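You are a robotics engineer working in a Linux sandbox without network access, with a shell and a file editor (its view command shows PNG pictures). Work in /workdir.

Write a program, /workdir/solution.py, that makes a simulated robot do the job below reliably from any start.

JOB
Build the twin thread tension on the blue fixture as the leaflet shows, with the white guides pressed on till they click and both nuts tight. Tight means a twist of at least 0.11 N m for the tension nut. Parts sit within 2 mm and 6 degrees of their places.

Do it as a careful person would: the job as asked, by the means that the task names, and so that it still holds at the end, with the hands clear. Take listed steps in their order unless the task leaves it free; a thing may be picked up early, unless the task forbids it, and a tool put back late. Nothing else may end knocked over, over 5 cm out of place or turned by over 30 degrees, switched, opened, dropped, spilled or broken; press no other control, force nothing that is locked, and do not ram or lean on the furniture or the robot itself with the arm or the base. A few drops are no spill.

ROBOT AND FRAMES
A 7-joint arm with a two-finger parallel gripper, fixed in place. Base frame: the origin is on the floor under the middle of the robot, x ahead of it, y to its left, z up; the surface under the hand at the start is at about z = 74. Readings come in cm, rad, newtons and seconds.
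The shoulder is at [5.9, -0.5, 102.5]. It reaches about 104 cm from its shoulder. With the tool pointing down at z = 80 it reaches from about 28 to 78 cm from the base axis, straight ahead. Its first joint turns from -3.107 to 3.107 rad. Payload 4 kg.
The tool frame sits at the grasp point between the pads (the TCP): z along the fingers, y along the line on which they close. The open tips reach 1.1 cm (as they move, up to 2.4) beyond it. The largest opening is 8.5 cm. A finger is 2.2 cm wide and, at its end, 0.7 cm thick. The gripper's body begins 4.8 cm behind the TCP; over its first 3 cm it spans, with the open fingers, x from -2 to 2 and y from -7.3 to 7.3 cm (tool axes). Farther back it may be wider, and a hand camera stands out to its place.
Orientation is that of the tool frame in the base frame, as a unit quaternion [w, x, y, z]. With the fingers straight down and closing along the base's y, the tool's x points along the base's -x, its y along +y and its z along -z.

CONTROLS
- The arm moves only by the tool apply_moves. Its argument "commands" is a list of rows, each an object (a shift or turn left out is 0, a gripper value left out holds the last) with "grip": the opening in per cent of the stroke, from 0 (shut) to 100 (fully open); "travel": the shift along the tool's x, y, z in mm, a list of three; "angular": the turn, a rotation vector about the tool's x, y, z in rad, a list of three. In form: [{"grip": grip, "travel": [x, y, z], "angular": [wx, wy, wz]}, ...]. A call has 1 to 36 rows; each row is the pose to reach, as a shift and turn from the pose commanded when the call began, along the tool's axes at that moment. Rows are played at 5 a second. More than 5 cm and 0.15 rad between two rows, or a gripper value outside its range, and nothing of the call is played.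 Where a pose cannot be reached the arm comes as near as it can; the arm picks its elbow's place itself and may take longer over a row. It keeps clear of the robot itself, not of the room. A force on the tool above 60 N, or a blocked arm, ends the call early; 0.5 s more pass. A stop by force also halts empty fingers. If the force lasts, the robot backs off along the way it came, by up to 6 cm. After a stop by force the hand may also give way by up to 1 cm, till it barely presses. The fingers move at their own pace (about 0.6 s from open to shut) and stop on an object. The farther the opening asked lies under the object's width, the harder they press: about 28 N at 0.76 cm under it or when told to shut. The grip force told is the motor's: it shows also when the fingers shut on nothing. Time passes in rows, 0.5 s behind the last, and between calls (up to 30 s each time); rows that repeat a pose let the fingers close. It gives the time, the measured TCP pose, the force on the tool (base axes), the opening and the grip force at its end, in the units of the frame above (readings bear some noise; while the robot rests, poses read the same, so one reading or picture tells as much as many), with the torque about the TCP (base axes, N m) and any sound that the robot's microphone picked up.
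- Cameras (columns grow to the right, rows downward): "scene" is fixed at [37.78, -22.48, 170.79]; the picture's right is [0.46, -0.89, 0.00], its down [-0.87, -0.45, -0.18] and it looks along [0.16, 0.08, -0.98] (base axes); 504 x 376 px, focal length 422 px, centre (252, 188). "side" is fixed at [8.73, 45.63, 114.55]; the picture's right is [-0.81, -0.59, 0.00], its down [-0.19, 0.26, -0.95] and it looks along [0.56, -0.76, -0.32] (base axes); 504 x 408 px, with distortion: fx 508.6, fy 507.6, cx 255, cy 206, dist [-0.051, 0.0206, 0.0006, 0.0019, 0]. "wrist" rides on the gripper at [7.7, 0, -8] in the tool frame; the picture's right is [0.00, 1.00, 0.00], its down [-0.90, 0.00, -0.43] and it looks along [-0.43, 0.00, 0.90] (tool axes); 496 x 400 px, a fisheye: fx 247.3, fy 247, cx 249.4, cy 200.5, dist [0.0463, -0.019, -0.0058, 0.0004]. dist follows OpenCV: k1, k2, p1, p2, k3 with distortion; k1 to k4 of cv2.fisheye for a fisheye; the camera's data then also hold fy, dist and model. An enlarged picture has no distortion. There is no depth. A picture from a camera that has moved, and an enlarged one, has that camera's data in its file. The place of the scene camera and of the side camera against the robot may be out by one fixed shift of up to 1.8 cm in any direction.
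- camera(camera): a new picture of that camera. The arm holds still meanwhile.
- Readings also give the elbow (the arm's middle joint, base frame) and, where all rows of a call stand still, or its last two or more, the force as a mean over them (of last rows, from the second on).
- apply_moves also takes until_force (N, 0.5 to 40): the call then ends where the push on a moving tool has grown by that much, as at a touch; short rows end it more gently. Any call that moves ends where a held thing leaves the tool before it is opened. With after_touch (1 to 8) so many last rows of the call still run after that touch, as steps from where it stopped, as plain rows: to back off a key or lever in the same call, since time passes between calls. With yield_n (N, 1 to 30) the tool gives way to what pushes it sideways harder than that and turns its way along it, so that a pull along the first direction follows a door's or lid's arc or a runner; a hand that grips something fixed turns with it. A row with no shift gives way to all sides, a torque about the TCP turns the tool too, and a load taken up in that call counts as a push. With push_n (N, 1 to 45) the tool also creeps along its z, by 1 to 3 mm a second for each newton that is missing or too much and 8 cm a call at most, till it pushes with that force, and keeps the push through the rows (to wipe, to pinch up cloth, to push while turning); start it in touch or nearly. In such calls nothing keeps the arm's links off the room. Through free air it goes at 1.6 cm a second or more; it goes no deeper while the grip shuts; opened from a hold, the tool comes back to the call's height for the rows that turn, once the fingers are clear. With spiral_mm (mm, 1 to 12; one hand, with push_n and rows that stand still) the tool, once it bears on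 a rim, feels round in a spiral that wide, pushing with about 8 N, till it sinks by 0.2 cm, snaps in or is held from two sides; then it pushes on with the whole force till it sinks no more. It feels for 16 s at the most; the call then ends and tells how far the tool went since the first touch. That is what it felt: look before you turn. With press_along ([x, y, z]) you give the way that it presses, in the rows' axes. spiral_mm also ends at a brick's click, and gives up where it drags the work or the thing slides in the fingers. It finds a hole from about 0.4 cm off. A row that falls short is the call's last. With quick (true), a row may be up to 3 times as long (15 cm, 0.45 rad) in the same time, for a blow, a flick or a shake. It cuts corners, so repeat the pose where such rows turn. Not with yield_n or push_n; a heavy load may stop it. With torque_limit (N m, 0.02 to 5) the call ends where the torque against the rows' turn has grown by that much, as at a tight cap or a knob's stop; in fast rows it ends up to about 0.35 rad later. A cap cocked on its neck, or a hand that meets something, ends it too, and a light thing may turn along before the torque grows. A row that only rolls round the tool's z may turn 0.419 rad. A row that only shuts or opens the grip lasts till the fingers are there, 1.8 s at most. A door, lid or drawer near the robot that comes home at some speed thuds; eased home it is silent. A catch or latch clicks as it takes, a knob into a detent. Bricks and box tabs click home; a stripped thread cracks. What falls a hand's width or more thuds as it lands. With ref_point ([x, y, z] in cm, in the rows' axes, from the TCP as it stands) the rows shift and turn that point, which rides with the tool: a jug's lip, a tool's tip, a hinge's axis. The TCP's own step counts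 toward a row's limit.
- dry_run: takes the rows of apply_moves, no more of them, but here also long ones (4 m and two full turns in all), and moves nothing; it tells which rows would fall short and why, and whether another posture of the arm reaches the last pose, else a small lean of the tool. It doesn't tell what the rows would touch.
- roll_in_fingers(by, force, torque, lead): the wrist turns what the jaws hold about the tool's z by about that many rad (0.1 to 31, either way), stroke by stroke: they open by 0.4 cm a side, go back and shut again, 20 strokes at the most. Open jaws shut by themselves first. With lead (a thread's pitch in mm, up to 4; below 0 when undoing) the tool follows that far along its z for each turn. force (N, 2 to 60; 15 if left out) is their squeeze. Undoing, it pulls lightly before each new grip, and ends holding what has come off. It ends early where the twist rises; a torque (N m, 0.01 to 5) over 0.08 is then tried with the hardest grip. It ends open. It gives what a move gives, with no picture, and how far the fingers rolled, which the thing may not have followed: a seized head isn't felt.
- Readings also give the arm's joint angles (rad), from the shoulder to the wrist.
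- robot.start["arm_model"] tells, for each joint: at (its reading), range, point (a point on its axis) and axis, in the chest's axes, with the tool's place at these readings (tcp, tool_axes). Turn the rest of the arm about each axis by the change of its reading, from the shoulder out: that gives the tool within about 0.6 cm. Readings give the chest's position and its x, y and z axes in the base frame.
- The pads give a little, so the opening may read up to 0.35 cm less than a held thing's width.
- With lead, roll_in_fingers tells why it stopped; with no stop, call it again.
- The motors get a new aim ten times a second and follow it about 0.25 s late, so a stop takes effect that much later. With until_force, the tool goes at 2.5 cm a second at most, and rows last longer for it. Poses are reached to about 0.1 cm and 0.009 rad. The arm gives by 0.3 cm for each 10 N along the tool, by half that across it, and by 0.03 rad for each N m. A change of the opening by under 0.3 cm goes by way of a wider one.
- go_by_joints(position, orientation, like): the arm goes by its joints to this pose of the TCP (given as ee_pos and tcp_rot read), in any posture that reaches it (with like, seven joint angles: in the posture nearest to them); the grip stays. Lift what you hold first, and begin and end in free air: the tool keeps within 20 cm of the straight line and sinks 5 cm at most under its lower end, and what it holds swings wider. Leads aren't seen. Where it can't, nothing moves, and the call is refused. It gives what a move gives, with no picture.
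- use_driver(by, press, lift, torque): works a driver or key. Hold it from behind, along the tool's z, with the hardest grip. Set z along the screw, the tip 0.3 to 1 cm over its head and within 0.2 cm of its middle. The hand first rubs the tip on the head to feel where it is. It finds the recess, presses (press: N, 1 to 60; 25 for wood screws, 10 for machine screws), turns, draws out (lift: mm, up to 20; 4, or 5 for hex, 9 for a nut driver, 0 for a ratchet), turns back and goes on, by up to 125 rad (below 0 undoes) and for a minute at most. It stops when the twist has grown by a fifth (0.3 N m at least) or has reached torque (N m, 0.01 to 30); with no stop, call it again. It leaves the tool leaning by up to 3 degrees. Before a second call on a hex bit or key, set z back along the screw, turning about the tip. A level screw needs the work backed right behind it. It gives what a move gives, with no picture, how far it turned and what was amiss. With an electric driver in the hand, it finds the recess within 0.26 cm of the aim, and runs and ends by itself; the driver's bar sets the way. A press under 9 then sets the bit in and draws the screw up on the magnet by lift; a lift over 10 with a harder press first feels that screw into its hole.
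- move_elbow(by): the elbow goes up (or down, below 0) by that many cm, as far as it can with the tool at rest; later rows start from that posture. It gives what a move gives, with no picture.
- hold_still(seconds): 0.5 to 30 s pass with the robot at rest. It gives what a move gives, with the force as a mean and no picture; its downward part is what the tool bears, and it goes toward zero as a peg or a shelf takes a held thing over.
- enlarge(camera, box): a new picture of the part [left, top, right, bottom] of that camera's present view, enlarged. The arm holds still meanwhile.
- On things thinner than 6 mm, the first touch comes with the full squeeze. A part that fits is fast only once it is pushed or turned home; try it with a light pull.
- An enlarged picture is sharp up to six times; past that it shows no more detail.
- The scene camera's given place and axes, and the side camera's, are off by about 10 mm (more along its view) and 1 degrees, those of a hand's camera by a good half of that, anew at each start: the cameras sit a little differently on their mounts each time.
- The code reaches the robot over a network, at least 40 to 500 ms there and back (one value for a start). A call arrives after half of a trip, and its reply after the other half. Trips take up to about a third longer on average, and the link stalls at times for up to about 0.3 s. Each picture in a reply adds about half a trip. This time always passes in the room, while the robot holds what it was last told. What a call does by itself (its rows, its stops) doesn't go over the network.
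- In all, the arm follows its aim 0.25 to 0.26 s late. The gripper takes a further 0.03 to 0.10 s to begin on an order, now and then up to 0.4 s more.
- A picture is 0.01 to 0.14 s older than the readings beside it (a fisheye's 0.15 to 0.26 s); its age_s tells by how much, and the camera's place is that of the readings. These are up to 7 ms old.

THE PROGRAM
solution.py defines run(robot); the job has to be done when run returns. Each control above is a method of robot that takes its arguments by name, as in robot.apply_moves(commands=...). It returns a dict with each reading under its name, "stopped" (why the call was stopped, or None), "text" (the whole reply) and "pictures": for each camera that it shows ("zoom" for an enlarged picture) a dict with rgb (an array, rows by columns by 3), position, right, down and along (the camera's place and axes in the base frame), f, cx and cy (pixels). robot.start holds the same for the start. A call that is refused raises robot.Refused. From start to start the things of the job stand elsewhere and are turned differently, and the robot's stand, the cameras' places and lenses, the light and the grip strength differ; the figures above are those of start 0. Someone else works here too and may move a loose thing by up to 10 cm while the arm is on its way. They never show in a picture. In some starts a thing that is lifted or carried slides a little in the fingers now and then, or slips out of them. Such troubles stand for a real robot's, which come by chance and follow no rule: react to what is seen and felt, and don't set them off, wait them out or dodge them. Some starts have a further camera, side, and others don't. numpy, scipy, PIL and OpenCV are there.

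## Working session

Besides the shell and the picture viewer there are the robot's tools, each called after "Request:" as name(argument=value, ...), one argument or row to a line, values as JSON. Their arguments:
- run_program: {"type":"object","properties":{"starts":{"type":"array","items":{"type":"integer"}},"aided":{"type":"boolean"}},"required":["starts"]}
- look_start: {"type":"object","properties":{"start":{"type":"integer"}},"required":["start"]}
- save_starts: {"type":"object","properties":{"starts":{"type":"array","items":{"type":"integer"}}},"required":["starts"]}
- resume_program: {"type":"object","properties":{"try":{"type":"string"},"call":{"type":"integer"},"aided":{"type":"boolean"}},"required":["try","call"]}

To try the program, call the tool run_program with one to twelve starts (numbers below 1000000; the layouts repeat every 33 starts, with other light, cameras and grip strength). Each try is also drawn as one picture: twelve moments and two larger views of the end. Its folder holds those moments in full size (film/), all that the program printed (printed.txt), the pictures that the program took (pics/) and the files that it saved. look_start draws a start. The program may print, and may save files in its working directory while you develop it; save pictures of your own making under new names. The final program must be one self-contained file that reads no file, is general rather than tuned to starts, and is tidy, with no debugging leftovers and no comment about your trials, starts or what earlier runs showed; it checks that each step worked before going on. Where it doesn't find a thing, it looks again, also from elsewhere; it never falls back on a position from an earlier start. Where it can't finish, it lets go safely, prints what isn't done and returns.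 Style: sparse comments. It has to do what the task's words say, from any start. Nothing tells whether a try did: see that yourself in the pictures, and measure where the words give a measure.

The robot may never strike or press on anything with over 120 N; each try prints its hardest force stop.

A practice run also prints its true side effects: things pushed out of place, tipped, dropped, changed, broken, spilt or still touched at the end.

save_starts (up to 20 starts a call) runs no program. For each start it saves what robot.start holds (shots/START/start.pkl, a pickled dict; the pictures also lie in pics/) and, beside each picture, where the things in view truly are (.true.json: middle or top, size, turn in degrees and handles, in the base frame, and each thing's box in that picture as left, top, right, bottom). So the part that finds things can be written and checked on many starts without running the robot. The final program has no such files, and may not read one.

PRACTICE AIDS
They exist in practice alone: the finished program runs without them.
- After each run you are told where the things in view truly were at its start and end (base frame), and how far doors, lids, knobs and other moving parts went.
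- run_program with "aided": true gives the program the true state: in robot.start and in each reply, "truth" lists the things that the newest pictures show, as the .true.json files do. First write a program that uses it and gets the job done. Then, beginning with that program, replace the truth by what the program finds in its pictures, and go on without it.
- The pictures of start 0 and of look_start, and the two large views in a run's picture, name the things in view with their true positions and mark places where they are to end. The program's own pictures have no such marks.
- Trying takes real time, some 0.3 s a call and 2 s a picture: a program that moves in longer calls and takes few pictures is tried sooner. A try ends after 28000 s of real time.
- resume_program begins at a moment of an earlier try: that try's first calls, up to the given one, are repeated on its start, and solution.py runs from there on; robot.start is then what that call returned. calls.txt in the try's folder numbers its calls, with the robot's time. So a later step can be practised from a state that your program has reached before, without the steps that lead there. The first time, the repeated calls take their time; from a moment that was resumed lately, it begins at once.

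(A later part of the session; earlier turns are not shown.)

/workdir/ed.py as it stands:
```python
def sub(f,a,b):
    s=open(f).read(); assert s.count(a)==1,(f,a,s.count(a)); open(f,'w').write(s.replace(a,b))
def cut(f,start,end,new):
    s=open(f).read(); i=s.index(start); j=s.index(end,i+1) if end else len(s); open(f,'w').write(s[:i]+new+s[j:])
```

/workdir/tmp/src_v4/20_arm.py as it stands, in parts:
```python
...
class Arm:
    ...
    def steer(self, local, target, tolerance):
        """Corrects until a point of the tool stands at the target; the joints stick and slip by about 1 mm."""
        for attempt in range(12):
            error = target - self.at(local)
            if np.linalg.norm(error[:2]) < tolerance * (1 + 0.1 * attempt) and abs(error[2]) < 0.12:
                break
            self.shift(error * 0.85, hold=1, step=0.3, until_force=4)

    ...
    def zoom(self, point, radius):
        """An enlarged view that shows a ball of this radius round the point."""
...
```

View /workdir/tmp/m.png

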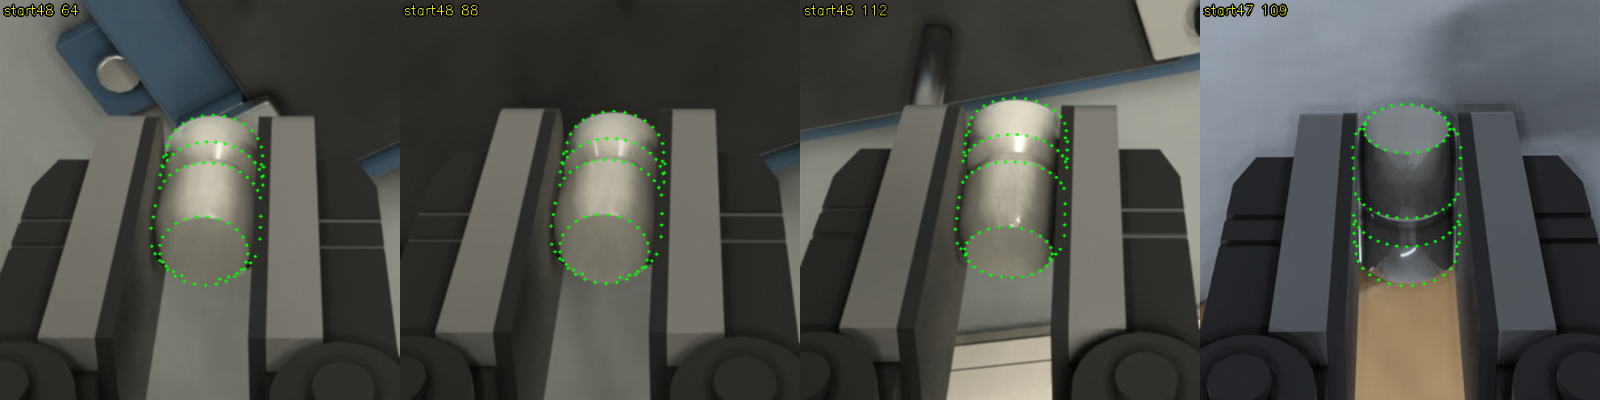

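```bash
cd /workdir; python3 - <<'E'
import sys; sys.path.insert(0,'/workdir')
from ed import *
sub('src/20_arm.py','stands at the target; the joints stick and slip by about 1 mm."""','stands at the target."""')
E
./build.sh; python3 -m pyflakes solution.py 2>&1 | head; wc solution.py; awk 'length>140' solution.py | wc -l; grep -n "#" solution.py; python3 - <<'E'
import ast,re,collections
s=open('/workdir/solution.py').read(); t=ast.parse(s)
names=[n.name for n in ast.walk(t) if isinstance(n,(ast.FunctionDef,ast.ClassDef))]+[x.id for n in t.body if isinstance(n,ast.Assign) for y in n.targets for x in ast.walk(y) if isinstance(x,ast.Name)]
print('unused:',[n for n in names if len(re.findall(r'\b'+n+r'\b',s))<2])
attrs=collections.Counter(n.attr for n in ast.walk(t) if isinstance(n,ast.Attribute))
print('set once only:',[n.attr for n in ast.walk(t) if isinstance(n,ast.Attribute) and isinstance(n.ctx,ast.Store) and attrs[n.attr]<2])
print(re.findall(r'open\(|pickle|truth|import .*',s))
E
```

```text
python3.13: No module named pyflakes
 1266  7171 59828 solution.py
1
142:    girth: float  # opening that the grip reads on it
143:    overlap: float  # how far the fingertips reach below its foot
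144:    tint: tuple  # log brightness, blueness and redness against the table
145:    face: tuple  # radii between which its top shows that tint
146:    afar: float  # log brightness in a wide view
149:    body: tuple = ()  # heights and radii of a part that is looked for in any attitude
963:    foot: np.ndarray  # where the part's foot is to lie in the tool frame
unused: []
set once only: []
['import contextlib', 'import copy', 'import functools', 'import itertools', 'import dataclass, field', 'import NamedTuple', 'import cv2', 'import numpy as np', 'import least_squares', 'import Rotation']
```

Request:
run_program(
  starts=[23,24,25,26,27,28,29,30,31,32],
)

```text
start 23: the program ran to its end; ended at 1189 s after 424 calls; force stops 0; side effects: none; picture: runs/022_start23/film.png
truly, at the start (base frame, cm): felt washer middle [49.4, 7.3, 76.6], turned -76.0 degrees; felt washer middle [48.0, 12.7, 76.6], turned -76.0 degrees; tension disc middle [56.1, 3.2, 76.6], turned -76.0 degrees; tension disc middle [54.8, 8.6, 76.6], turned -76.0 degrees; tension disc middle [53.5, 14.1, 76.6], turned -76.0 degrees; tension disc middle [50.7, 1.9, 76.6], turned -76.0 degrees; spring cup middle [54.9, -47.5, 76.6], turned -56.0 degrees; spring cup middle [51.8, -42.9, 76.6], turned -56.0 degrees; tension spring middle [62.6, -49.1, 77.1], turned -56.0 degrees; tension spring middle [59.5, -44.4, 77.1], turned -56.0 degrees; stop washer middle [56.4, -39.8, 76.5], turned -56.0 degrees; stop washer middle [58.0, -52.2, 76.5], turned -56.0 degrees; thread guide middle [73.0, -28.2, 74.9], turned -96.0 degrees; thread guide middle [64.1, -22.5, 74.9], turned 164.0 degrees; thread guide middle [75.1, 14.4, 74.9], turned -107.0 degrees; tension nut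 middle [64.2, -41.3, 77.1], turned -56.0 degrees
truly, at the end (base frame, cm): felt washer middle [57.2, -18.1, 77.6], turned -108.0 degrees; felt washer middle [57.2, -11.9, 77.6], turned -108.0 degrees; tension disc middle [57.2, -11.9, 77.9], turned -93.0 degrees; tension disc middle [57.2, -18.1, 78.2], turned -110.0 degrees; tension disc middle [57.2, -11.9, 78.2], turned -108.0 degrees; tension disc middle [57.2, -18.1, 77.9], turned -98.0 degrees; spring cup middle [57.2, -11.9, 78.6], turned -23.0 degrees; spring cup middle [57.2, -18.1, 78.6], turned -39.0 degrees; tension spring middle [57.2, -11.9, 79.5], turned -41.0 degrees; tension spring middle [57.2, -18.1, 79.5], turned -41.0 degrees; stop washer middle [57.2, -18.1, 80.4], turned -38.0 degrees; stop washer middle [57.3, -11.9, 80.4], turned -28.0 degrees; thread guide middle [54.4, -8.8, 78.3], turned -84.0 degrees; thread guide middle [54.4, -21.2, 78.3], turned 159.0 degrees; thread guide middle [54.4, -15.0, 78.3], turned -137.0 degrees; tension nut middle [57.2, -11.9, 81.2], turned -48.0 degrees
The twin thread tension is built: the guides have clicked and both nuts are tight.

start 24: the program ran to its end; ended at 1119 s after 462 calls; force stops 0; side effects: none; picture: runs/022_start24/film.png
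truly, at the start (base frame, cm): felt washer middle [48.0, 16.6, 76.6], turned -110.0 degrees; felt washer middle [49.9, 21.9, 76.6], turned -110.0 degrees; tension disc middle [51.3, 9.5, 76.6], turned -110.0 degrees; tension disc middle [53.2, 14.7, 76.6], turned -110.0 degrees; tension disc middle [55.2, 20.0, 76.6], turned -110.0 degrees; tension disc middle [46.1, 11.4, 76.6], turned -110.0 degrees; spring cup middle [46.5, -40.6, 76.6], turned -59.0 degrees; spring cup middle [43.6, -35.8, 76.6], turned -59.0 degrees; tension spring middle [54.2, -42.5, 77.1], turned -59.0 degrees; tension spring middle [51.3, -37.7, 77.1], turned -59.0 degrees; stop washer middle [48.4, -32.9, 76.5], turned -59.0 degrees; stop washer middle [49.4, -45.4, 76.5], turned -59.0 degrees; thread guide middle [65.7, -2.0, 74.9], turned 34.0 degrees; thread guide middle [68.8, -1.4, 74.9], turned -32.0 degrees; thread guide middle [67.3, 4.1, 74.9], turned -166.0 degrees; tension nut middle [56.1, -34.8, 77.1], turned -59.0 degrees
truly, at the end (base frame, cm): felt washer middle [57.2, -13.2, 77.6], turned -143.0 degrees; felt washer middle [57.2, -6.9, 77.6], turned -130.0 degrees; tension disc middle [57.2, -13.1, 77.9], turned -134.0 degrees; tension disc middle [57.2, -13.1, 78.2], turned -136.0 degrees; tension disc middle [57.2, -6.9, 78.2], turned -138.0 degrees; tension disc middle [57.2, -6.9, 77.9], turned -129.0 degrees; spring cup middle [57.2, -6.9, 78.6], turned -20.0 degrees; spring cup middle [57.2, -13.1, 78.6], turned -30.0 degrees; tension spring middle [57.2, -6.9, 79.5], turned -24.0 degrees; tension spring middle [57.2, -13.1, 79.5], turned -30.0 degrees; stop washer middle [57.2, -13.1, 80.4], turned -28.0 degrees; thread guide middle [54.4, -3.8, 78.3],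 turned 31.0 degrees; thread guide middle [54.4, -16.2, 78.3], turned -49.0 degrees; thread guide middle [54.4, -10.0, 78.3], turned 177.0 degrees; tension nut middle [57.2, -6.9, 81.2], turned -46.0 degrees; tension nut middle [57.2, -13.1, 81.2], turned -53.0 degrees
The twin thread tension is built: the guides have clicked and both nuts are tight.

start 25: the program ran to its end; ended at 1149 s after 430 calls; force stops 0; side effects: none; picture: runs/022_start25/film.png
truly, at the start (base frame, cm): felt washer middle [54.2, 17.5, 76.6], turned -80.0 degrees; felt washer middle [53.3, 23.0, 76.6], turned -80.0 degrees; tension disc middle [60.8, 13.0, 76.6], turned -80.0 degrees; tension disc middle [59.8, 18.5, 76.6], turned -80.0 degrees; tension disc middle [58.8, 24.0, 76.6], turned -80.0 degrees; tension disc middle [55.2, 12.0, 76.6], turned -80.0 degrees; spring cup middle [50.9, -38.7, 76.6], turned -60.0 degrees; spring cup middle [48.1, -33.9, 76.6], turned -60.0 degrees; tension spring middle [58.5, -40.8, 77.1], turned -60.0 degrees; tension spring middle [55.7, -35.9, 77.1], turned -60.0 degrees; stop washer middle [52.9, -31.1, 76.5], turned -60.0 degrees; stop washer middle [53.7, -43.6, 76.5], turned -60.0 degrees; thread guide middle [52.3, 2.4, 74.9], turned -89.0 degrees; thread guide middle [75.1, 16.3, 74.9], turned 140.0 degrees; tension nut middle [60.6, -33.1, 77.1], turned -60.0 degrees; tension nut middle [57.8, -28.3, 77.1], turned -60.0 degrees
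truly, at the end (base frame, cm): felt washer middle [57.2, -13.1, 77.6], turned -110.0 degrees; felt washer middle [57.2, -6.9, 77.6], turned -109.0 degrees; tension disc middle [57.2, -6.9, 77.9], turned -103.0 degrees; tension disc middle [57.2, -13.1, 78.2], turned -108.0 degrees; tension disc middle [57.2, -6.9, 78.2], turned -103.0 degrees; tension disc middle [57.2, -13.1, 77.9], turned -108.0 degrees; spring cup middle [57.2, -6.9, 78.6], turned -31.0 degrees; spring cup middle [57.2, -13.1, 78.6], turned -39.0 degrees; tension spring middle [57.2, -6.9, 79.5], turned -30.0 degrees; tension spring middle [57.2, -13.1, 79.5], turned -38.0 degrees; stop washer middle [57.2, -13.1, 80.4], turned -35.0 degrees; stop washer middle [57.2, -6.9, 80.4], turned -30.0 degrees; thread guide middle [54.4, -16.2, 78.3], turned -93.0 degrees; thread guide middle [54.4, -3.8, 78.3], turned 117.0 degrees; thread guide middle [54.4, -10.0, 78.3], turned 116.0 degrees; tension nut middle [57.2, -6.9, 81.2], turned -51.0 degrees
The twin thread tension is built: the guides have clicked and both nuts are tight.

start 26: the program ran to its end; ended at 1231 s after 438 calls; force stops 0; side effects: none; picture: runs/022_start26/film.png
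truly, at the start (base frame, cm): felt washer middle [50.2, 14.8, 76.6], turned -92.0 degrees; felt washer middle [50.4, 20.4, 76.6], turned -92.0 degrees; tension disc middle [55.7, 9.1, 76.6], turned -92.0 degrees; tension disc middle [55.8, 14.7, 76.6], turned -92.0 degrees; tension disc middle [56.0, 20.3, 76.6], turned -92.0 degrees; tension disc middle [50.1, 9.2, 76.6], turned -92.0 degrees; spring cup middle [50.4, -36.0, 76.6], turned -72.0 degrees; spring cup middle [48.8, -30.7, 76.6], turned -72.0 degrees; tension spring middle [57.5, -39.7, 77.1], turned -72.0 degrees; tension spring middle [55.8, -34.3, 77.1], turned -72.0 degrees; stop washer middle [54.1, -29.0, 76.5], turned -72.0 degrees; stop washer middle [52.1, -41.4, 76.5], turned -72.0 degrees; thread guide middle [61.6, 4.2, 74.9], turned -152.0 degrees; thread guide middle [74.8, 10.6, 74.9], turned 120.0 degrees; thread guide middle [66.7, -3.2, 74.9], turned -71.0 degrees; tension nut middle [61.1, -32.6, 77.1], turned -72.0 degrees
truly, at the end (base frame, cm): felt washer middle [57.2, -13.1, 77.6], turned -125.0 degrees; felt washer middle [57.2, -6.9, 77.6], turned -126.0 degrees; tension disc middle [57.2, -13.1, 77.9], turned -110.0 degrees; tension disc middle [57.2, -13.1, 78.2], turned -118.0 degrees; tension disc middle [57.2, -6.9, 78.2], turned -122.0 degrees; tension disc middle [57.2, -6.9, 77.9], turned -110.0 degrees; spring cup middle [57.2, -6.9, 78.6], turned -39.0 degrees; spring cup middle [57.2, -13.1, 78.6], turned -46.0 degrees; tension spring middle [57.2, -6.9, 79.5], turned -40.0 degrees; tension spring middle [57.2, -13.1, 79.5], turned -50.0 degrees; stop washer middle [57.2, -13.0, 80.4], turned -56.0 degrees; stop washer middle [57.3, -6.9, 80.4], turned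 -38.0 degrees; thread guide middle [54.4, -3.8, 78.3], turned -93.0 degrees; thread guide middle [54.4, -10.0, 78.3], turned 101.0 degrees; thread guide middle [54.4, -16.2, 78.3], turned -87.0 degrees; tension nut middle [57.2, -6.9, 81.2], turned -66.0 degrees
The twin thread tension is built: the guides have clicked and both nuts are tight.

start 27: the program ran to its end; ended at 1106 s after 456 calls; force stops 0; side effects: none; picture: runs/022_start27/film.png
truly, at the start (base frame, cm): felt washer middle [70.2, 27.1, 76.6], turned -97.0 degrees; felt washer middle [70.9, 32.6, 76.6], turned -97.0 degrees; tension disc middle [75.0, 20.8, 76.6], turned -97.0 degrees; tension disc middle [75.7, 26.4, 76.6], turned -97.0 degrees; tension disc middle [76.4, 31.9, 76.6], turned -97.0 degrees; tension disc middle [69.5, 21.5, 76.6], turned -97.0 degrees; spring cup middle [57.6, -25.3, 76.6], turned -119.0 degrees; spring cup middle [60.3, -20.4, 76.6], turned -119.0 degrees; tension spring middle [59.8, -32.9, 77.1], turned -119.0 degrees; tension spring middle [62.5, -28.0, 77.1], turned -119.0 degrees; stop washer middle [65.2, -23.1, 76.5], turned -119.0 degrees; stop washer middle [54.9, -30.2, 76.5], turned -119.0 degrees; thread guide middle [64.6, 23.9, 74.9], turned 57.0 degrees; thread guide middle [84.3, 5.0, 74.9], turned -14.0 degrees; thread guide middle [62.9, 35.2, 74.9], turned -9.0 degrees; tension nut middle [67.5, -30.7, 77.1], turned -119.0 degrees
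truly, at the end (base frame, cm): felt washer middle [67.2, -3.1, 77.6], turned -123.0 degrees; felt washer middle [67.2, 3.1, 77.6], turned -117.0 degrees; tension disc middle [67.2, 3.1, 77.9], turned -105.0 degrees; tension disc middle [67.2, -3.1, 78.2], turned -126.0 degrees; tension disc middle [67.2, 3.1, 78.2], turned -115.0 degrees; tension disc middle [67.2, -3.1, 77.9], turned -123.0 degrees; spring cup middle [67.2, 3.1, 78.6], turned -79.0 degrees; spring cup middle [67.2, -3.1, 78.6], turned -98.0 degrees; tension spring middle [67.2, 3.1, 79.5], turned -81.0 degrees; tension spring middle [67.2, -3.1, 79.5], turned -86.0 degrees; thread guide middle [64.4, 0.0, 78.3], turned -78.0 degrees; thread guide middle [64.4, 6.2, 78.3], turned -2.0 degrees; thread guide middle [64.4, -6.2, 78.3], turned -49.0 degrees; tension nut middle [67.2, -3.1, 81.2], turned -108.0 degrees; tension nut middle [67.2, 3.1, 81.2], turned -107.0 degrees; leaflet middle [97.4, -0.5, 87.3], turned -92.0 degrees
The twin thread tension is built: the guides have clicked and both nuts are tight.

start 28: the program ran to its end; ended at 1110 s after 445 calls; force stops 0; side effects: none; picture: runs/022_start28/film.png
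truly, at the start (base frame, cm): felt washer middle [57.4, 9.5, 76.6], turned -97.0 degrees; felt washer middle [58.1, 15.1, 76.6], turned -97.0 degrees; tension disc middle [62.2, 3.2, 76.6], turned -97.0 degrees; tension disc middle [63.0, 8.8, 76.6], turned -97.0 degrees; tension disc middle [63.7, 14.4, 76.6], turned -97.0 degrees; tension disc middle [56.7, 3.9, 76.6], turned -97.0 degrees; spring cup middle [60.5, -41.7, 76.6], turned -90.0 degrees; spring cup middle [60.5, -36.1, 76.6], turned -90.0 degrees; tension spring middle [66.0, -47.3, 77.1], turned -90.0 degrees; tension spring middle [66.1, -41.7, 77.1], turned -90.0 degrees; stop washer middle [66.1, -36.1, 76.5], turned -90.0 degrees; stop washer middle [60.4, -47.3, 76.5], turned -90.0 degrees; thread guide middle [63.3, -13.8, 74.9], turned 70.0 degrees; thread guide middle [50.5, 12.8, 74.9], turned 148.0 degrees; thread guide middle [74.3, 10.9, 74.9], turned -103.0 degrees; tension nut middle [71.7, -41.8, 77.1], turned -90.0 degrees
truly, at the end (base frame, cm): felt washer middle [57.2, -18.1, 77.6], turned -126.0 degrees; felt washer middle [57.2, -11.9, 77.6], turned -119.0 degrees; tension disc middle [57.2, -18.1, 77.9], turned -114.0 degrees; tension disc middle [57.2, -18.1, 78.2], turned -114.0 degrees; tension disc middle [57.2, -11.9, 78.2], turned -124.0 degrees; tension disc middle [57.2, -11.9, 77.9], turned -107.0 degrees; spring cup middle [57.2, -11.9, 78.6], turned -72.0 degrees; spring cup middle [57.2, -18.1, 78.6], turned -78.0 degrees; tension spring middle [57.2, -11.9, 79.5], turned -73.0 degrees; tension spring middle [57.2, -18.1, 79.5], turned -82.0 degrees; thread guide middle [54.4, -21.2, 78.3], turned 53.0 degrees; thread guide middle [54.4, -15.0, 78.3],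 turned 116.0 degrees; thread guide middle [54.4, -8.8, 78.3], turned -122.0 degrees; tension nut middle [57.2, -11.9, 81.2], turned -86.0 degrees; tension nut middle [57.2, -18.1, 81.2], turned -97.0 degrees; peg board middle [63.0, 8.8, 75.4], turned -97.0 degrees
The twin thread tension is built: the guides have clicked and both nuts are tight.

start 29: the program ran to its end; ended at 1013 s after 414 calls; force stops 0; side effects: none; picture: runs/022_start29/film.png
truly, at the start (base frame, cm): felt washer middle [58.7, 14.0, 76.6], turned -90.0 degrees; felt washer middle [58.7, 19.6, 76.6], turned -90.0 degrees; tension disc middle [64.3, 8.4, 76.6], turned -90.0 degrees; tension disc middle [64.3, 14.0, 76.6], turned -90.0 degrees; tension disc middle [64.3, 19.6, 76.6], turned -90.0 degrees; tension disc middle [58.7, 8.4, 76.6], turned -90.0 degrees; spring cup middle [46.6, -39.9, 76.6], turned -71.0 degrees; spring cup middle [44.7, -34.6, 76.6], turned -71.0 degrees; tension spring middle [53.7, -43.3, 77.1], turned -71.0 degrees; tension spring middle [51.8, -38.0, 77.1], turned -71.0 degrees; stop washer middle [50.0, -32.8, 76.5], turned -71.0 degrees; stop washer middle [48.4, -45.2, 76.5], turned -71.0 degrees; thread guide middle [71.5, 13.8, 76.3], turned 93.0 degrees; thread guide middle [65.4, 3.8, 74.9], turned 121.0 degrees; thread guide middle [61.6, 25.1, 74.9], turned 126.0 degrees; tension nut middle [57.1, -36.2, 77.1], turned -71.0 degrees
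truly, at the end (base frame, cm): felt washer middle [57.2, -13.1, 77.6], turned -120.0 degrees; felt washer middle [57.2, -6.9, 77.6], turned -120.0 degrees; tension disc middle [57.2, -6.9, 77.9], turned -107.0 degrees; tension disc middle [57.2, -13.1, 78.2], turned -122.0 degrees; tension disc middle [57.2, -6.9, 78.2], turned -119.0 degrees; tension disc middle [57.2, -13.1, 77.9], turned -113.0 degrees; spring cup middle [57.2, -6.9, 78.6], turned -32.0 degrees; spring cup middle [57.2, -13.1, 78.6], turned -21.0 degrees; tension spring middle [57.2, -6.9, 79.5], turned -39.0 degrees; tension spring middle [57.2, -13.1, 79.5], turned -47.0 degrees; thread guide middle [54.4, -16.2, 78.3], turned 63.0 degrees; thread guide middle [54.4, -3.8, 78.3], turned 49.0 degrees; thread guide middle [54.4, -10.0, 78.3], turned 77.0 degrees; tension nut middle [57.2, -6.9, 81.2], turned -51.0 degrees; tension nut middle [57.2, -13.1, 81.2], turned -65.0 degrees; peg board middle [64.3, 14.0, 75.4], turned -90.0 degrees
The twin thread tension is built: the guides have clicked and both nuts are tight.

start 30: the program ran to its end; ended at 1246 s after 433 calls; force stops 0; side effects: none; picture: runs/022_start30/film.png
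truly, at the start (base frame, cm): felt washer middle [60.2, 22.9, 76.6], turned -89.0 degrees; felt washer middle [60.1, 28.5, 76.6], turned -89.0 degrees; tension disc middle [65.9, 17.4, 76.6], turned -89.0 degrees; tension disc middle [65.8, 23.0, 76.6], turned -89.0 degrees; tension disc middle [65.7, 28.6, 76.6], turned -89.0 degrees; tension disc middle [60.3, 17.3, 76.6], turned -89.0 degrees; spring cup middle [55.2, -27.0, 76.6], turned -108.0 degrees; spring cup middle [57.0, -21.7, 76.6], turned -108.0 degrees; tension spring middle [58.9, -34.0, 77.1], turned -108.0 degrees; tension spring middle [60.6, -28.7, 77.1], turned -108.0 degrees; stop washer middle [62.3, -23.4, 76.5], turned -108.0 degrees; stop washer middle [53.5, -32.3, 76.5], turned -108.0 degrees; thread guide middle [68.5, -4.5, 74.9], turned 29.0 degrees; thread guide middle [58.2, 10.5, 74.9], turned 132.0 degrees; thread guide middle [64.2, 34.1, 74.9], turned 93.0 degrees; tension nut middle [65.9, -30.4, 77.1], turned -108.0 degrees
truly, at the end (base frame, cm): felt washer middle [62.2, -8.1, 77.6], turned -117.0 degrees; felt washer middle [62.2, -1.9, 77.6], turned -122.0 degrees; tension disc middle [62.2, -1.9, 77.9], turned -108.0 degrees; tension disc middle [62.2, -8.1, 78.2], turned -122.0 degrees; tension disc middle [62.2, -1.9, 78.2], turned -124.0 degrees; tension disc middle [62.2, -8.1, 77.9], turned -117.0 degrees; spring cup middle [62.2, -1.9, 78.6], turned -87.0 degrees; spring cup middle [62.2, -8.1, 78.6], turned -93.0 degrees; tension spring middle [62.2, -1.9, 79.5], turned -85.0 degrees; tension spring middle [62.2, -8.1, 79.5], turned -96.0 degrees; stop washer middle [62.2, -8.1, 80.4], turned -94.0 degrees; stop washer middle [62.2, -1.9, 80.4], turned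 -79.0 degrees; thread guide middle [59.4, -11.2, 78.3], turned 24.0 degrees; thread guide middle [59.4, -5.0, 78.3], turned 117.0 degrees; thread guide middle [59.4, 1.2, 78.3], turned 47.0 degrees; tension nut middle [62.2, -1.9, 81.2], turned -95.0 degrees
The twin thread tension is built: the guides have clicked and both nuts are tight.

start 31: the program ran to its end; ended at 1069 s after 421 calls; force stops 0; side effects: none; picture: runs/022_start31/film.png
truly, at the start (base frame, cm): felt washer middle [57.8, 19.2, 76.6], turned -72.0 degrees; felt washer middle [56.1, 24.6, 76.6], turned -72.0 degrees; tension disc middle [64.9, 15.7, 76.6], turned -72.0 degrees; tension disc middle [63.2, 21.0, 76.6], turned -72.0 degrees; tension disc middle [61.4, 26.3, 76.6], turned -72.0 degrees; tension disc middle [59.6, 13.9, 76.6], turned -72.0 degrees; spring cup middle [52.2, -29.3, 76.6], turned -66.0 degrees; spring cup middle [49.9, -24.2, 76.6], turned -66.0 degrees; tension spring middle [59.5, -32.2, 77.1], turned -66.0 degrees; tension spring middle [57.3, -27.0, 77.1], turned -66.0 degrees; stop washer middle [55.0, -21.9, 76.5], turned -66.0 degrees; stop washer middle [54.4, -34.4, 76.5], turned -66.0 degrees; thread guide middle [49.7, -10.2, 74.9], turned -33.0 degrees; thread guide middle [51.6, -5.8, 74.9], turned -15.0 degrees; thread guide middle [68.7, 18.3, 76.3], turned 130.0 degrees; tension nut middle [62.4, -24.8, 77.1], turned -66.0 degrees
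truly, at the end (base frame, cm): felt washer middle [57.2, -8.1, 77.6], turned -93.0 degrees; felt washer middle [57.2, -1.9, 77.6], turned -96.0 degrees; tension disc middle [57.2, -1.9, 77.9], turned -86.0 degrees; tension disc middle [57.2, -8.1, 78.2], turned -98.0 degrees; tension disc middle [57.2, -1.9, 78.2], turned -98.0 degrees; tension disc middle [57.2, -8.1, 77.9], turned -93.0 degrees; spring cup middle [57.2, -1.9, 78.6], turned -39.0 degrees; spring cup middle [57.2, -8.1, 78.6], turned -50.0 degrees; tension spring middle [57.2, -1.9, 79.5], turned -51.0 degrees; tension spring middle [57.2, -8.1, 79.5], turned -55.0 degrees; stop washer middle [57.2, -8.0, 80.4], turned -55.0 degrees; thread guide middle [54.4, -11.2, 78.3], turned -33.0 degrees; thread guide middle [54.4, 1.2, 78.3], turned 10.0 degrees; thread guide middle [54.4, -5.0, 78.3], turned 108.0 degrees; tension nut middle [57.2, -1.9, 81.2], turned -61.0 degrees; tension nut middle [57.2, -8.1, 81.2], turned -67.0 degrees
The twin thread tension is built: the guides have clicked and both nuts are tight.

start 32: the program ran to its end; ended at 1207 s after 438 calls; force stops 0; side effects: none; picture: runs/022_start32/film.png
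truly, at the start (base frame, cm): felt washer middle [51.3, 19.0, 76.6], turned -93.0 degrees; felt washer middle [51.7, 24.6, 76.6], turned -93.0 degrees; tension disc middle [56.6, 13.1, 76.6], turned -93.0 degrees; tension disc middle [56.9, 18.6, 76.6], turned -93.0 degrees; tension disc middle [57.3, 24.2, 76.6], turned -93.0 degrees; tension disc middle [51.0, 13.4, 76.6], turned -93.0 degrees; spring cup middle [52.9, -27.0, 76.6], turned -105.0 degrees; spring cup middle [54.3, -21.5, 76.6], turned -105.0 degrees; tension spring middle [56.9, -33.8, 77.1], turned -105.0 degrees; tension spring middle [58.3, -28.4, 77.1], turned -105.0 degrees; stop washer middle [59.7, -23.0, 76.5], turned -105.0 degrees; stop washer middle [51.5, -32.4, 76.5], turned -105.0 degrees; thread guide middle [77.1, 22.2, 74.9], turned 5.0 degrees; thread guide middle [51.5, 0.3, 74.9], turned 48.0 degrees; thread guide middle [49.4, 4.1, 74.9], turned -64.0 degrees; tension nut middle [63.7, -29.8, 77.1], turned -105.0 degrees
truly, at the end (base frame, cm): felt washer middle [57.2, -8.1, 77.6], turned -126.0 degrees; felt washer middle [57.2, -1.9, 77.6], turned -126.0 degrees; tension disc middle [57.2, -8.1, 77.9], turned -116.0 degrees; tension disc middle [57.2, -8.1, 78.2], turned -123.0 degrees; tension disc middle [57.2, -1.9, 78.2], turned -123.0 degrees; tension disc middle [57.2, -1.9, 77.9], turned -111.0 degrees; spring cup middle [57.2, -1.9, 78.6], turned -76.0 degrees; spring cup middle [57.2, -8.1, 78.6], turned -93.0 degrees; tension spring middle [57.2, -1.9, 79.5], turned -69.0 degrees; tension spring middle [57.2, -8.1, 79.5], turned -85.0 degrees; stop washer middle [57.1, -8.1, 80.4], turned -92.0 degrees; thread guide middle [54.4, -5.0, 78.3], turned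 -1.0 degrees; thread guide middle [54.4, 1.2, 78.3], turned 23.0 degrees; thread guide middle [54.4, -11.2, 78.3], turned -82.0 degrees; tension nut middle [57.2, -1.9, 81.2], turned -94.0 degrees; tension nut middle [57.2, -8.1, 81.2], turned -107.0 degrees
The twin thread tension is built: the guides have clicked and both nuts are tight.
```

```bash
cd /workdir; ls runs/022_start23; cat runs/022_start23/printed.txt; grep -n -i "roll" runs/022_start23/calls.txt | cut -c1-300; tail -5 runs/022_start23/calls.txt | cut -c1-200; ls runs/022_start23/pics | tail -12; ls runs/022_start23/film
```

```text
calls.txt
film
film.png
pics
printed.txt
solution.py
The twin thread tension is built: the guides have clicked and both nuts are tight.
388:388 822.5 s roll_in_fingers
389:389 893.5 s roll_in_fingers
390:390 927.9 s roll_in_fingers
391:391 939.2 s roll_in_fingers
414:414 1052.7 s roll_in_fingers
415:415 1123.4 s roll_in_fingers
416:416 1156.3 s roll_in_fingers
417:417 1167.6 s roll_in_fingers
420 1181.6 s apply_moves
421 1183.9 s apply_moves
422 1185.3 s hold_still
423 1185.7 s enlarge
424 1188.5 s apply_moves
422_zoom.json
422_zoom.png
430_zoom.json
430_zoom.png
449_zoom.json
449_zoom.png
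452_zoom.json
452_zoom.png
460_zoom.json
460_zoom.png
478_zoom.json
478_zoom.png
00_0s.png
01_36s.png
02_83s.png
03_127s.png
04_190s.png
05_266s.png
06_330s.png
07_460s.png
08_637s.png
09_823s.png
10_1053s.png
11_1189s.png
```

View /workdir/runs/022_start29/film.png

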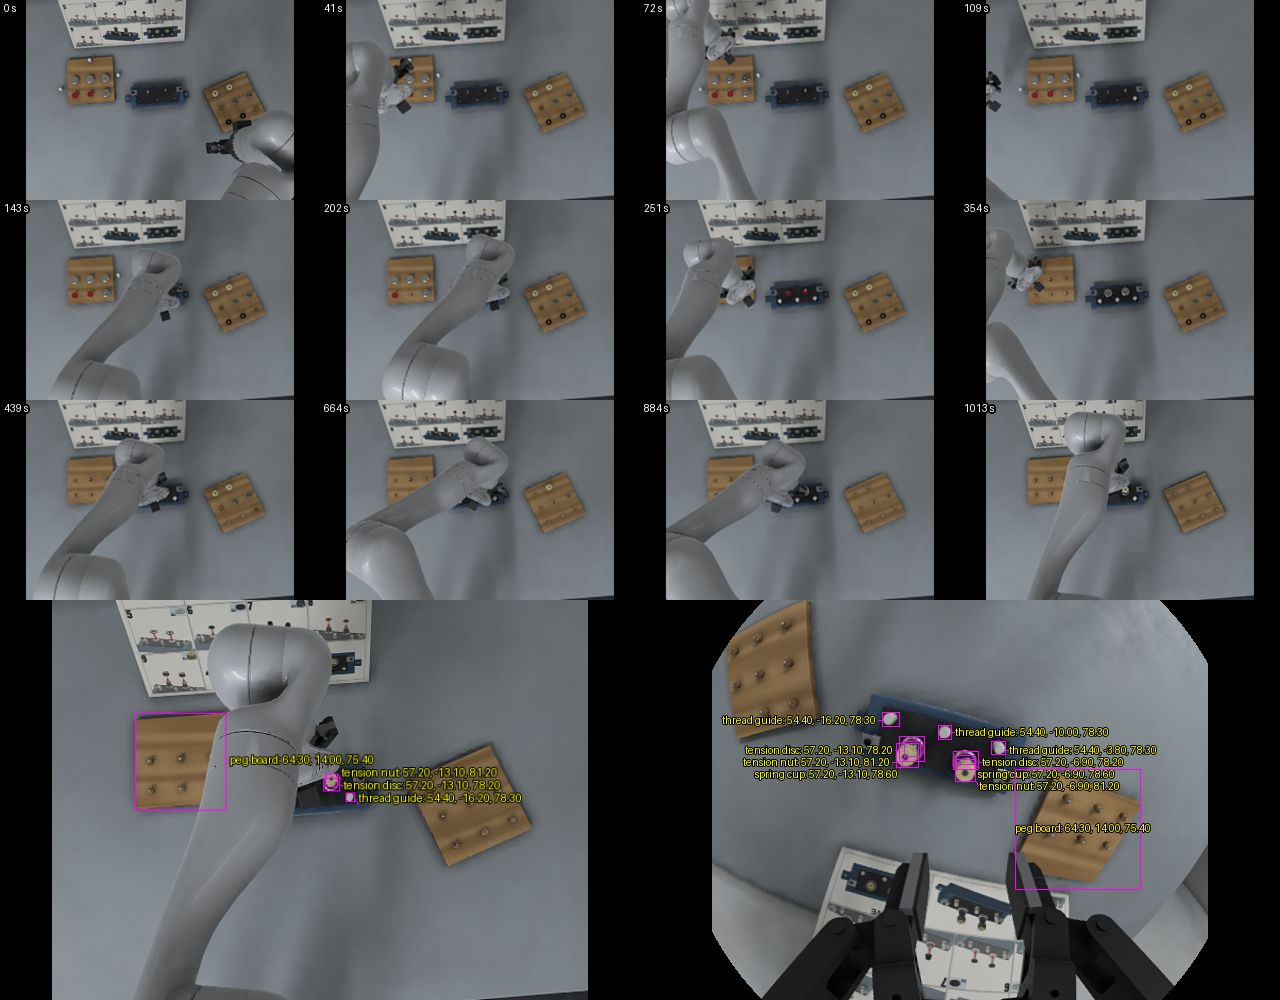

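```bash
cd /workdir; cat > t43.py <<'E'
import glob,os,cv2,sys,numpy as np
cols=[]
for d in sys.argv[1:]:
    fs=sorted(glob.glob(d+'/pics/*zoom.png'),key=lambda f:int(os.path.basename(f).split('_')[0]))
    ims=[]
    for k in (-10,-7,-4,-1):
        im=cv2.imread(fs[k]); h,w=im.shape[:2]; im=cv2.resize(im[h//8:h*7//8,w//4:w*3//4],(176,264)); cv2.putText(im,d.split('start')[1],(3,16),0,.6,(0,255,255),2); ims.append(im)
    cols.append(np.vstack(ims))
    print(d,sum('roll' in l for l in open(d+'/calls.txt')),'roll calls')
cv2.imwrite('tmp/m.png',np.hstack(cols))
E
python3 t43.py runs/022_*
```

```text
runs/022_start23 8 roll calls
runs/022_start24 8 roll calls
runs/022_start25 8 roll calls
runs/022_start26 8 roll calls
runs/022_start27 8 roll calls
runs/022_start28 8 roll calls
runs/022_start29 8 roll calls
runs/022_start30 8 roll calls
runs/022_start31 8 roll calls
runs/022_start32 8 roll calls
```

View /workdir/tmp/m.png

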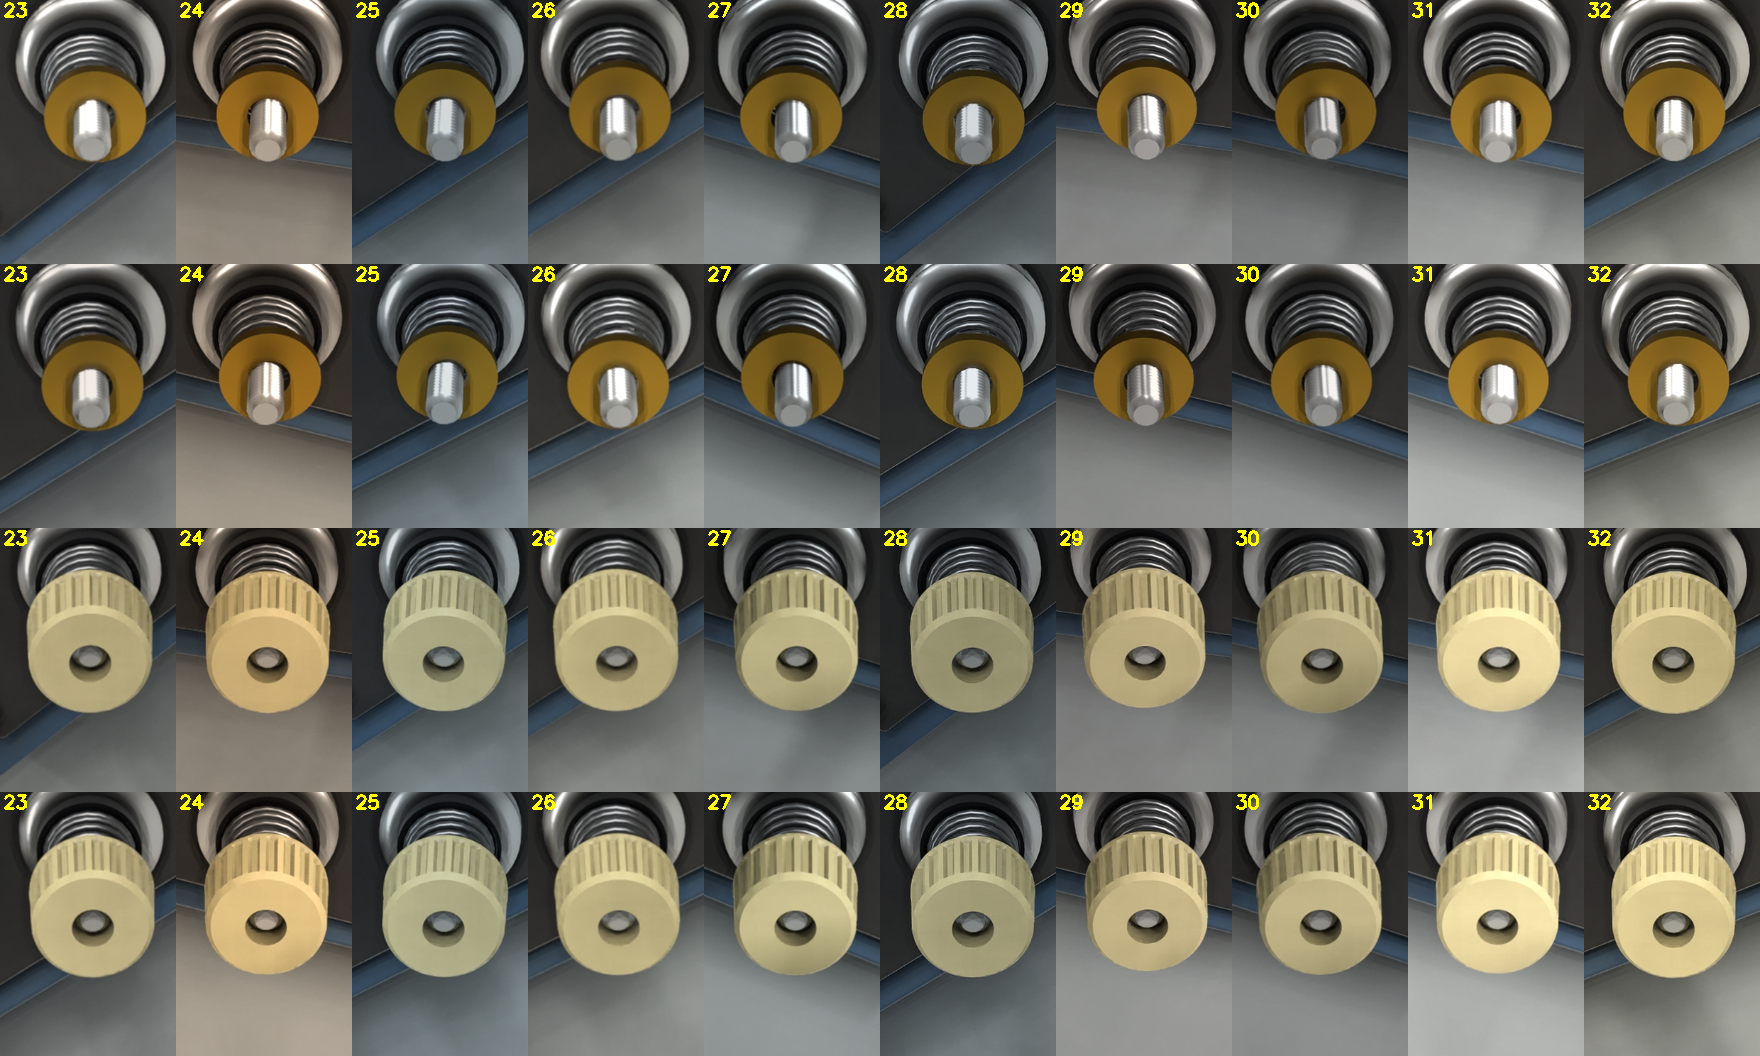

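```bash
cd /workdir; cat > t44.py <<'E'
import sys,re
C={'apply_moves':'m','hold_still':'','enlarge':'Z','camera':'[W]','go_by_joints':'J','roll_in_fingers':'R'}
for d in sys.argv[1:]:
    s=''.join(C[l.split()[-1]] for l in open(d+'/calls.txt') if l.split()[-1] in C)
    print(d[5:],'wide',s.count('W'),'zoom',s.count('Z'),re.sub(r'm+',lambda m:str(len(m.group())) if len(m.group())>1 else '.',s))
E
python3 t44.py runs/022_* runs/021_start45
```

```text
022_start23 wide 3 zoom 70 J[W].Z.Z.Z.Z.Z.Z.Z.Z.Z.[W]ZZZZZ.[W]ZZ.Z.Z6Z7Z.Z.Z7Z7Z.Z.Z7Z8Z.Z6Z8Z.Z6Z7Z.Z6Z10Z.Z6Z7Z.Z7Z7Z.Z8Z7Z.Z7Z7Z.Z6Z8Z.Z5Z7Z.Z6Z7Z.Z6Z8Z.Z6Z7Z.Z6Z5RRRR.J2Z.Z6Z5RRRR.J2Z.
022_start24 wide 4 zoom 76 J[W].Z.Z.Z.Z.Z.Z.Z.Z.Z.[W]ZZZZ.[W]Z.Z.Z8Z.Z7Z9Z.Z.Z7Z7Z.Z.Z.[W]ZZZZ.Z.Z6Z9Z.Z6Z7Z.Z6Z8Z.Z6Z7Z.Z6Z11Z.Z6Z7Z.Z7Z11Z.Z6Z10Z.Z6Z7Z.Z5Z10Z.Z6Z8Z.Z6Z7Z.Z5Z7Z.Z7Z6RRRR.J2Z.Z6Z6RRRR.J2Z.
022_start25 wide 3 zoom 71 J[W].Z.Z.Z.Z.Z.Z.Z.Z.Z.[W]ZZZZZZZ.[W]Z.Z.Z9Z7Z.Z.Z6Z11Z.Z.Z7Z6Z.Z6Z8Z.Z6Z7Z.Z7Z9Z.Z6Z7Z.Z5Z7Z.Z7Z7Z.Z6Z8Z.Z6Z7Z.Z7Z7Z.Z8Z7Z.Z5Z8Z.Z6Z10Z.Z6Z4RRRR.J2Z.Z6Z4RRRR.J2Z.
022_start26 wide 3 zoom 71 J[W].Z.Z.Z.Z.Z.Z.Z.Z.Z.[W]ZZZZZZZ.[W]Z.Z.Z6Z7Z.Z.Z6Z10Z.Z.Z7Z9Z.Z5Z7Z.Z5Z7Z.Z5Z9Z.Z5Z10Z.Z7Z10Z.Z6Z8Z.Z6Z11Z.Z6Z10Z.Z6Z9Z.Z5Z7Z.Z7Z10Z.Z5Z7Z.Z6Z4RRRR.J2Z.Z7Z6RRRR.J2Z.
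022_start27 wide 4 zoom 74 J[W].Z.Z.Z.Z.Z.Z.Z.Z.Z.[W]ZZZZ.[W]Z.Z.Z6Z8Z.Z.Z7Z.Z8Z7Z.Z.Z.[W]ZZ.Z.Z6Z9Z.Z6Z9Z.Z6Z7Z.Z5Z8Z.Z7Z8Z.Z7Z9Z.Z6Z10Z.Z6Z8Z.Z6Z8Z.Z6Z8Z.Z6Z8Z.Z5Z8Z.Z6Z7Z.Z6Z6RRRR.J2Z.Z7Z7RRRR.J2Z.
022_start28 wide 3 zoom 70 J[W].Z.Z.Z.Z.Z.Z.Z.Z.Z.[W]ZZZZZZ.[W]Z.Z.Z7Z8Z.Z.Z7Z7Z.Z.Z9Z7Z.Z6Z7Z.Z6Z7Z.Z7Z8Z.Z6Z10Z.Z5Z8Z.Z7Z8Z.Z5Z7Z.Z6Z11Z.Z6Z9Z.Z5Z12Z.Z7Z7Z.Z6Z10Z.Z7Z7RRRR.J2Z.Z6Z9RRRR.J2Z.
022_start29 wide 3 zoom 68 J[W].Z.Z.Z.Z.Z.Z.Z.Z.Z.[W]ZZZZ.[W]Z.Z.Z7Z8Z.Z.Z6Z7Z.Z.Z6Z6Z.Z5Z7Z.Z5Z7Z.Z5Z8Z.Z6Z7Z.Z6Z7Z.Z6Z8Z.Z8Z11Z.Z6Z8Z.Z6Z7Z.Z6Z8Z.Z6Z7Z.Z5Z7Z.Z6Z7RRRR.J2Z.Z5Z3RRRR.J2Z.
022_start30 wide 3 zoom 68 J[W].Z.Z.Z.Z.Z.Z.Z.Z.Z.[W]ZZZZ.[W]Z.Z.Z6Z10Z.Z.Z8Z8Z.Z.Z7Z11Z.Z7Z7Z.Z6Z8Z.Z7Z8Z.Z8Z8Z.Z6Z7Z.Z6Z8Z.Z6Z7Z.Z6Z8Z.Z6Z7Z.Z6Z8Z.Z6Z9Z.Z5Z7Z.Z6Z9RRRR.J2Z.Z6Z4RRRR.J2Z.
022_start31 wide 3 zoom 68 J[W].Z.Z.Z.Z.Z.Z.Z.Z.Z.[W]ZZ.[W]ZZZ.Z.Z6Z7Z.Z.Z6Z8Z.Z.Z6Z7Z.Z6Z8Z.Z6Z7Z.Z5Z10Z.Z5Z8Z.Z6Z8Z.Z6Z9Z.Z5Z8Z.Z5Z12Z.Z5Z7Z.Z5Z8Z.Z5Z10Z.Z5Z7Z.Z6Z5RRRR.J2Z.Z7Z6RRRR.J2Z.
022_start32 wide 3 zoom 71 J[W].Z.Z.Z.Z.Z.Z.Z.Z.Z.[W]ZZZZZZZ.[W]Z.Z.Z6Z7Z.Z.Z7Z7Z.Z.Z6Z8Z.Z9Z8Z.Z7Z8Z.Z7Z8Z.Z6Z7Z.Z7Z7Z.Z7Z7Z.Z6Z7Z.Z7Z9Z.Z7Z8Z.Z8Z10Z.Z6Z8Z.Z6Z7Z.Z7Z6RRRR.J2Z.Z5Z5RRRR.J2Z.
021_start45 wide 4 zoom 80 J[W].Z.Z.Z.Z.Z.Z.Z.Z.Z.[W]ZZZZZZZ.[W]Z.Z.Z8Z7Z.Z.Z7Z.Z.[W]ZZZZZ.Z.Z8Z8Z.Z.Z8Z7Z.Z7Z12Z.Z7Z7Z.Z9Z9Z.Z6Z9Z.Z7Z10Z.Z8Z9Z.Z8Z9Z.Z8Z8Z.Z7Z8Z.Z7Z8Z.Z6Z8Z.Z7Z8Z.Z6Z5RRRR.J2Z.Z7Z8RRRR.J2Z.
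```

```bash
cd /workdir; python3 - <<'E'
import glob,os,cv2,numpy as np
rows=[]
for d,idx in (('runs/022_start24',None),('runs/022_start27',None)):
    fs=[f for f in sorted(glob.glob(d+'/pics/*.png'),key=lambda f:int(os.path.basename(f).split('_')[0])) if not os.path.basename(f).startswith('000')]
    w=[k for k,f in enumerate(fs) if 'wrist' in f]
    pick=[w[1],w[2]+2,w[2]+3,w[3]-2,w[3]] if '24' in d else [w[1],w[2]+6,w[2]+7,w[3]-1,w[3]]
    pick=[w[1],w[2]+3 if '24' in d else w[2]+7,w[3]-1,w[3]]
    ims=[]
    for k in pick:
        im=cv2.imread(fs[k]); im=cv2.resize(im,(496,400)) if 'wrist' in fs[k] else cv2.resize(im,(400,400)); cv2.putText(im,d[-2:]+' '+os.path.basename(fs[k]),(3,16),0,.6,(0,255,255),2); ims.append(im)
    rows.append(np.hstack(ims))
cv2.imwrite('tmp/m.png',np.vstack(rows))
E
```

```text
(no output)
```

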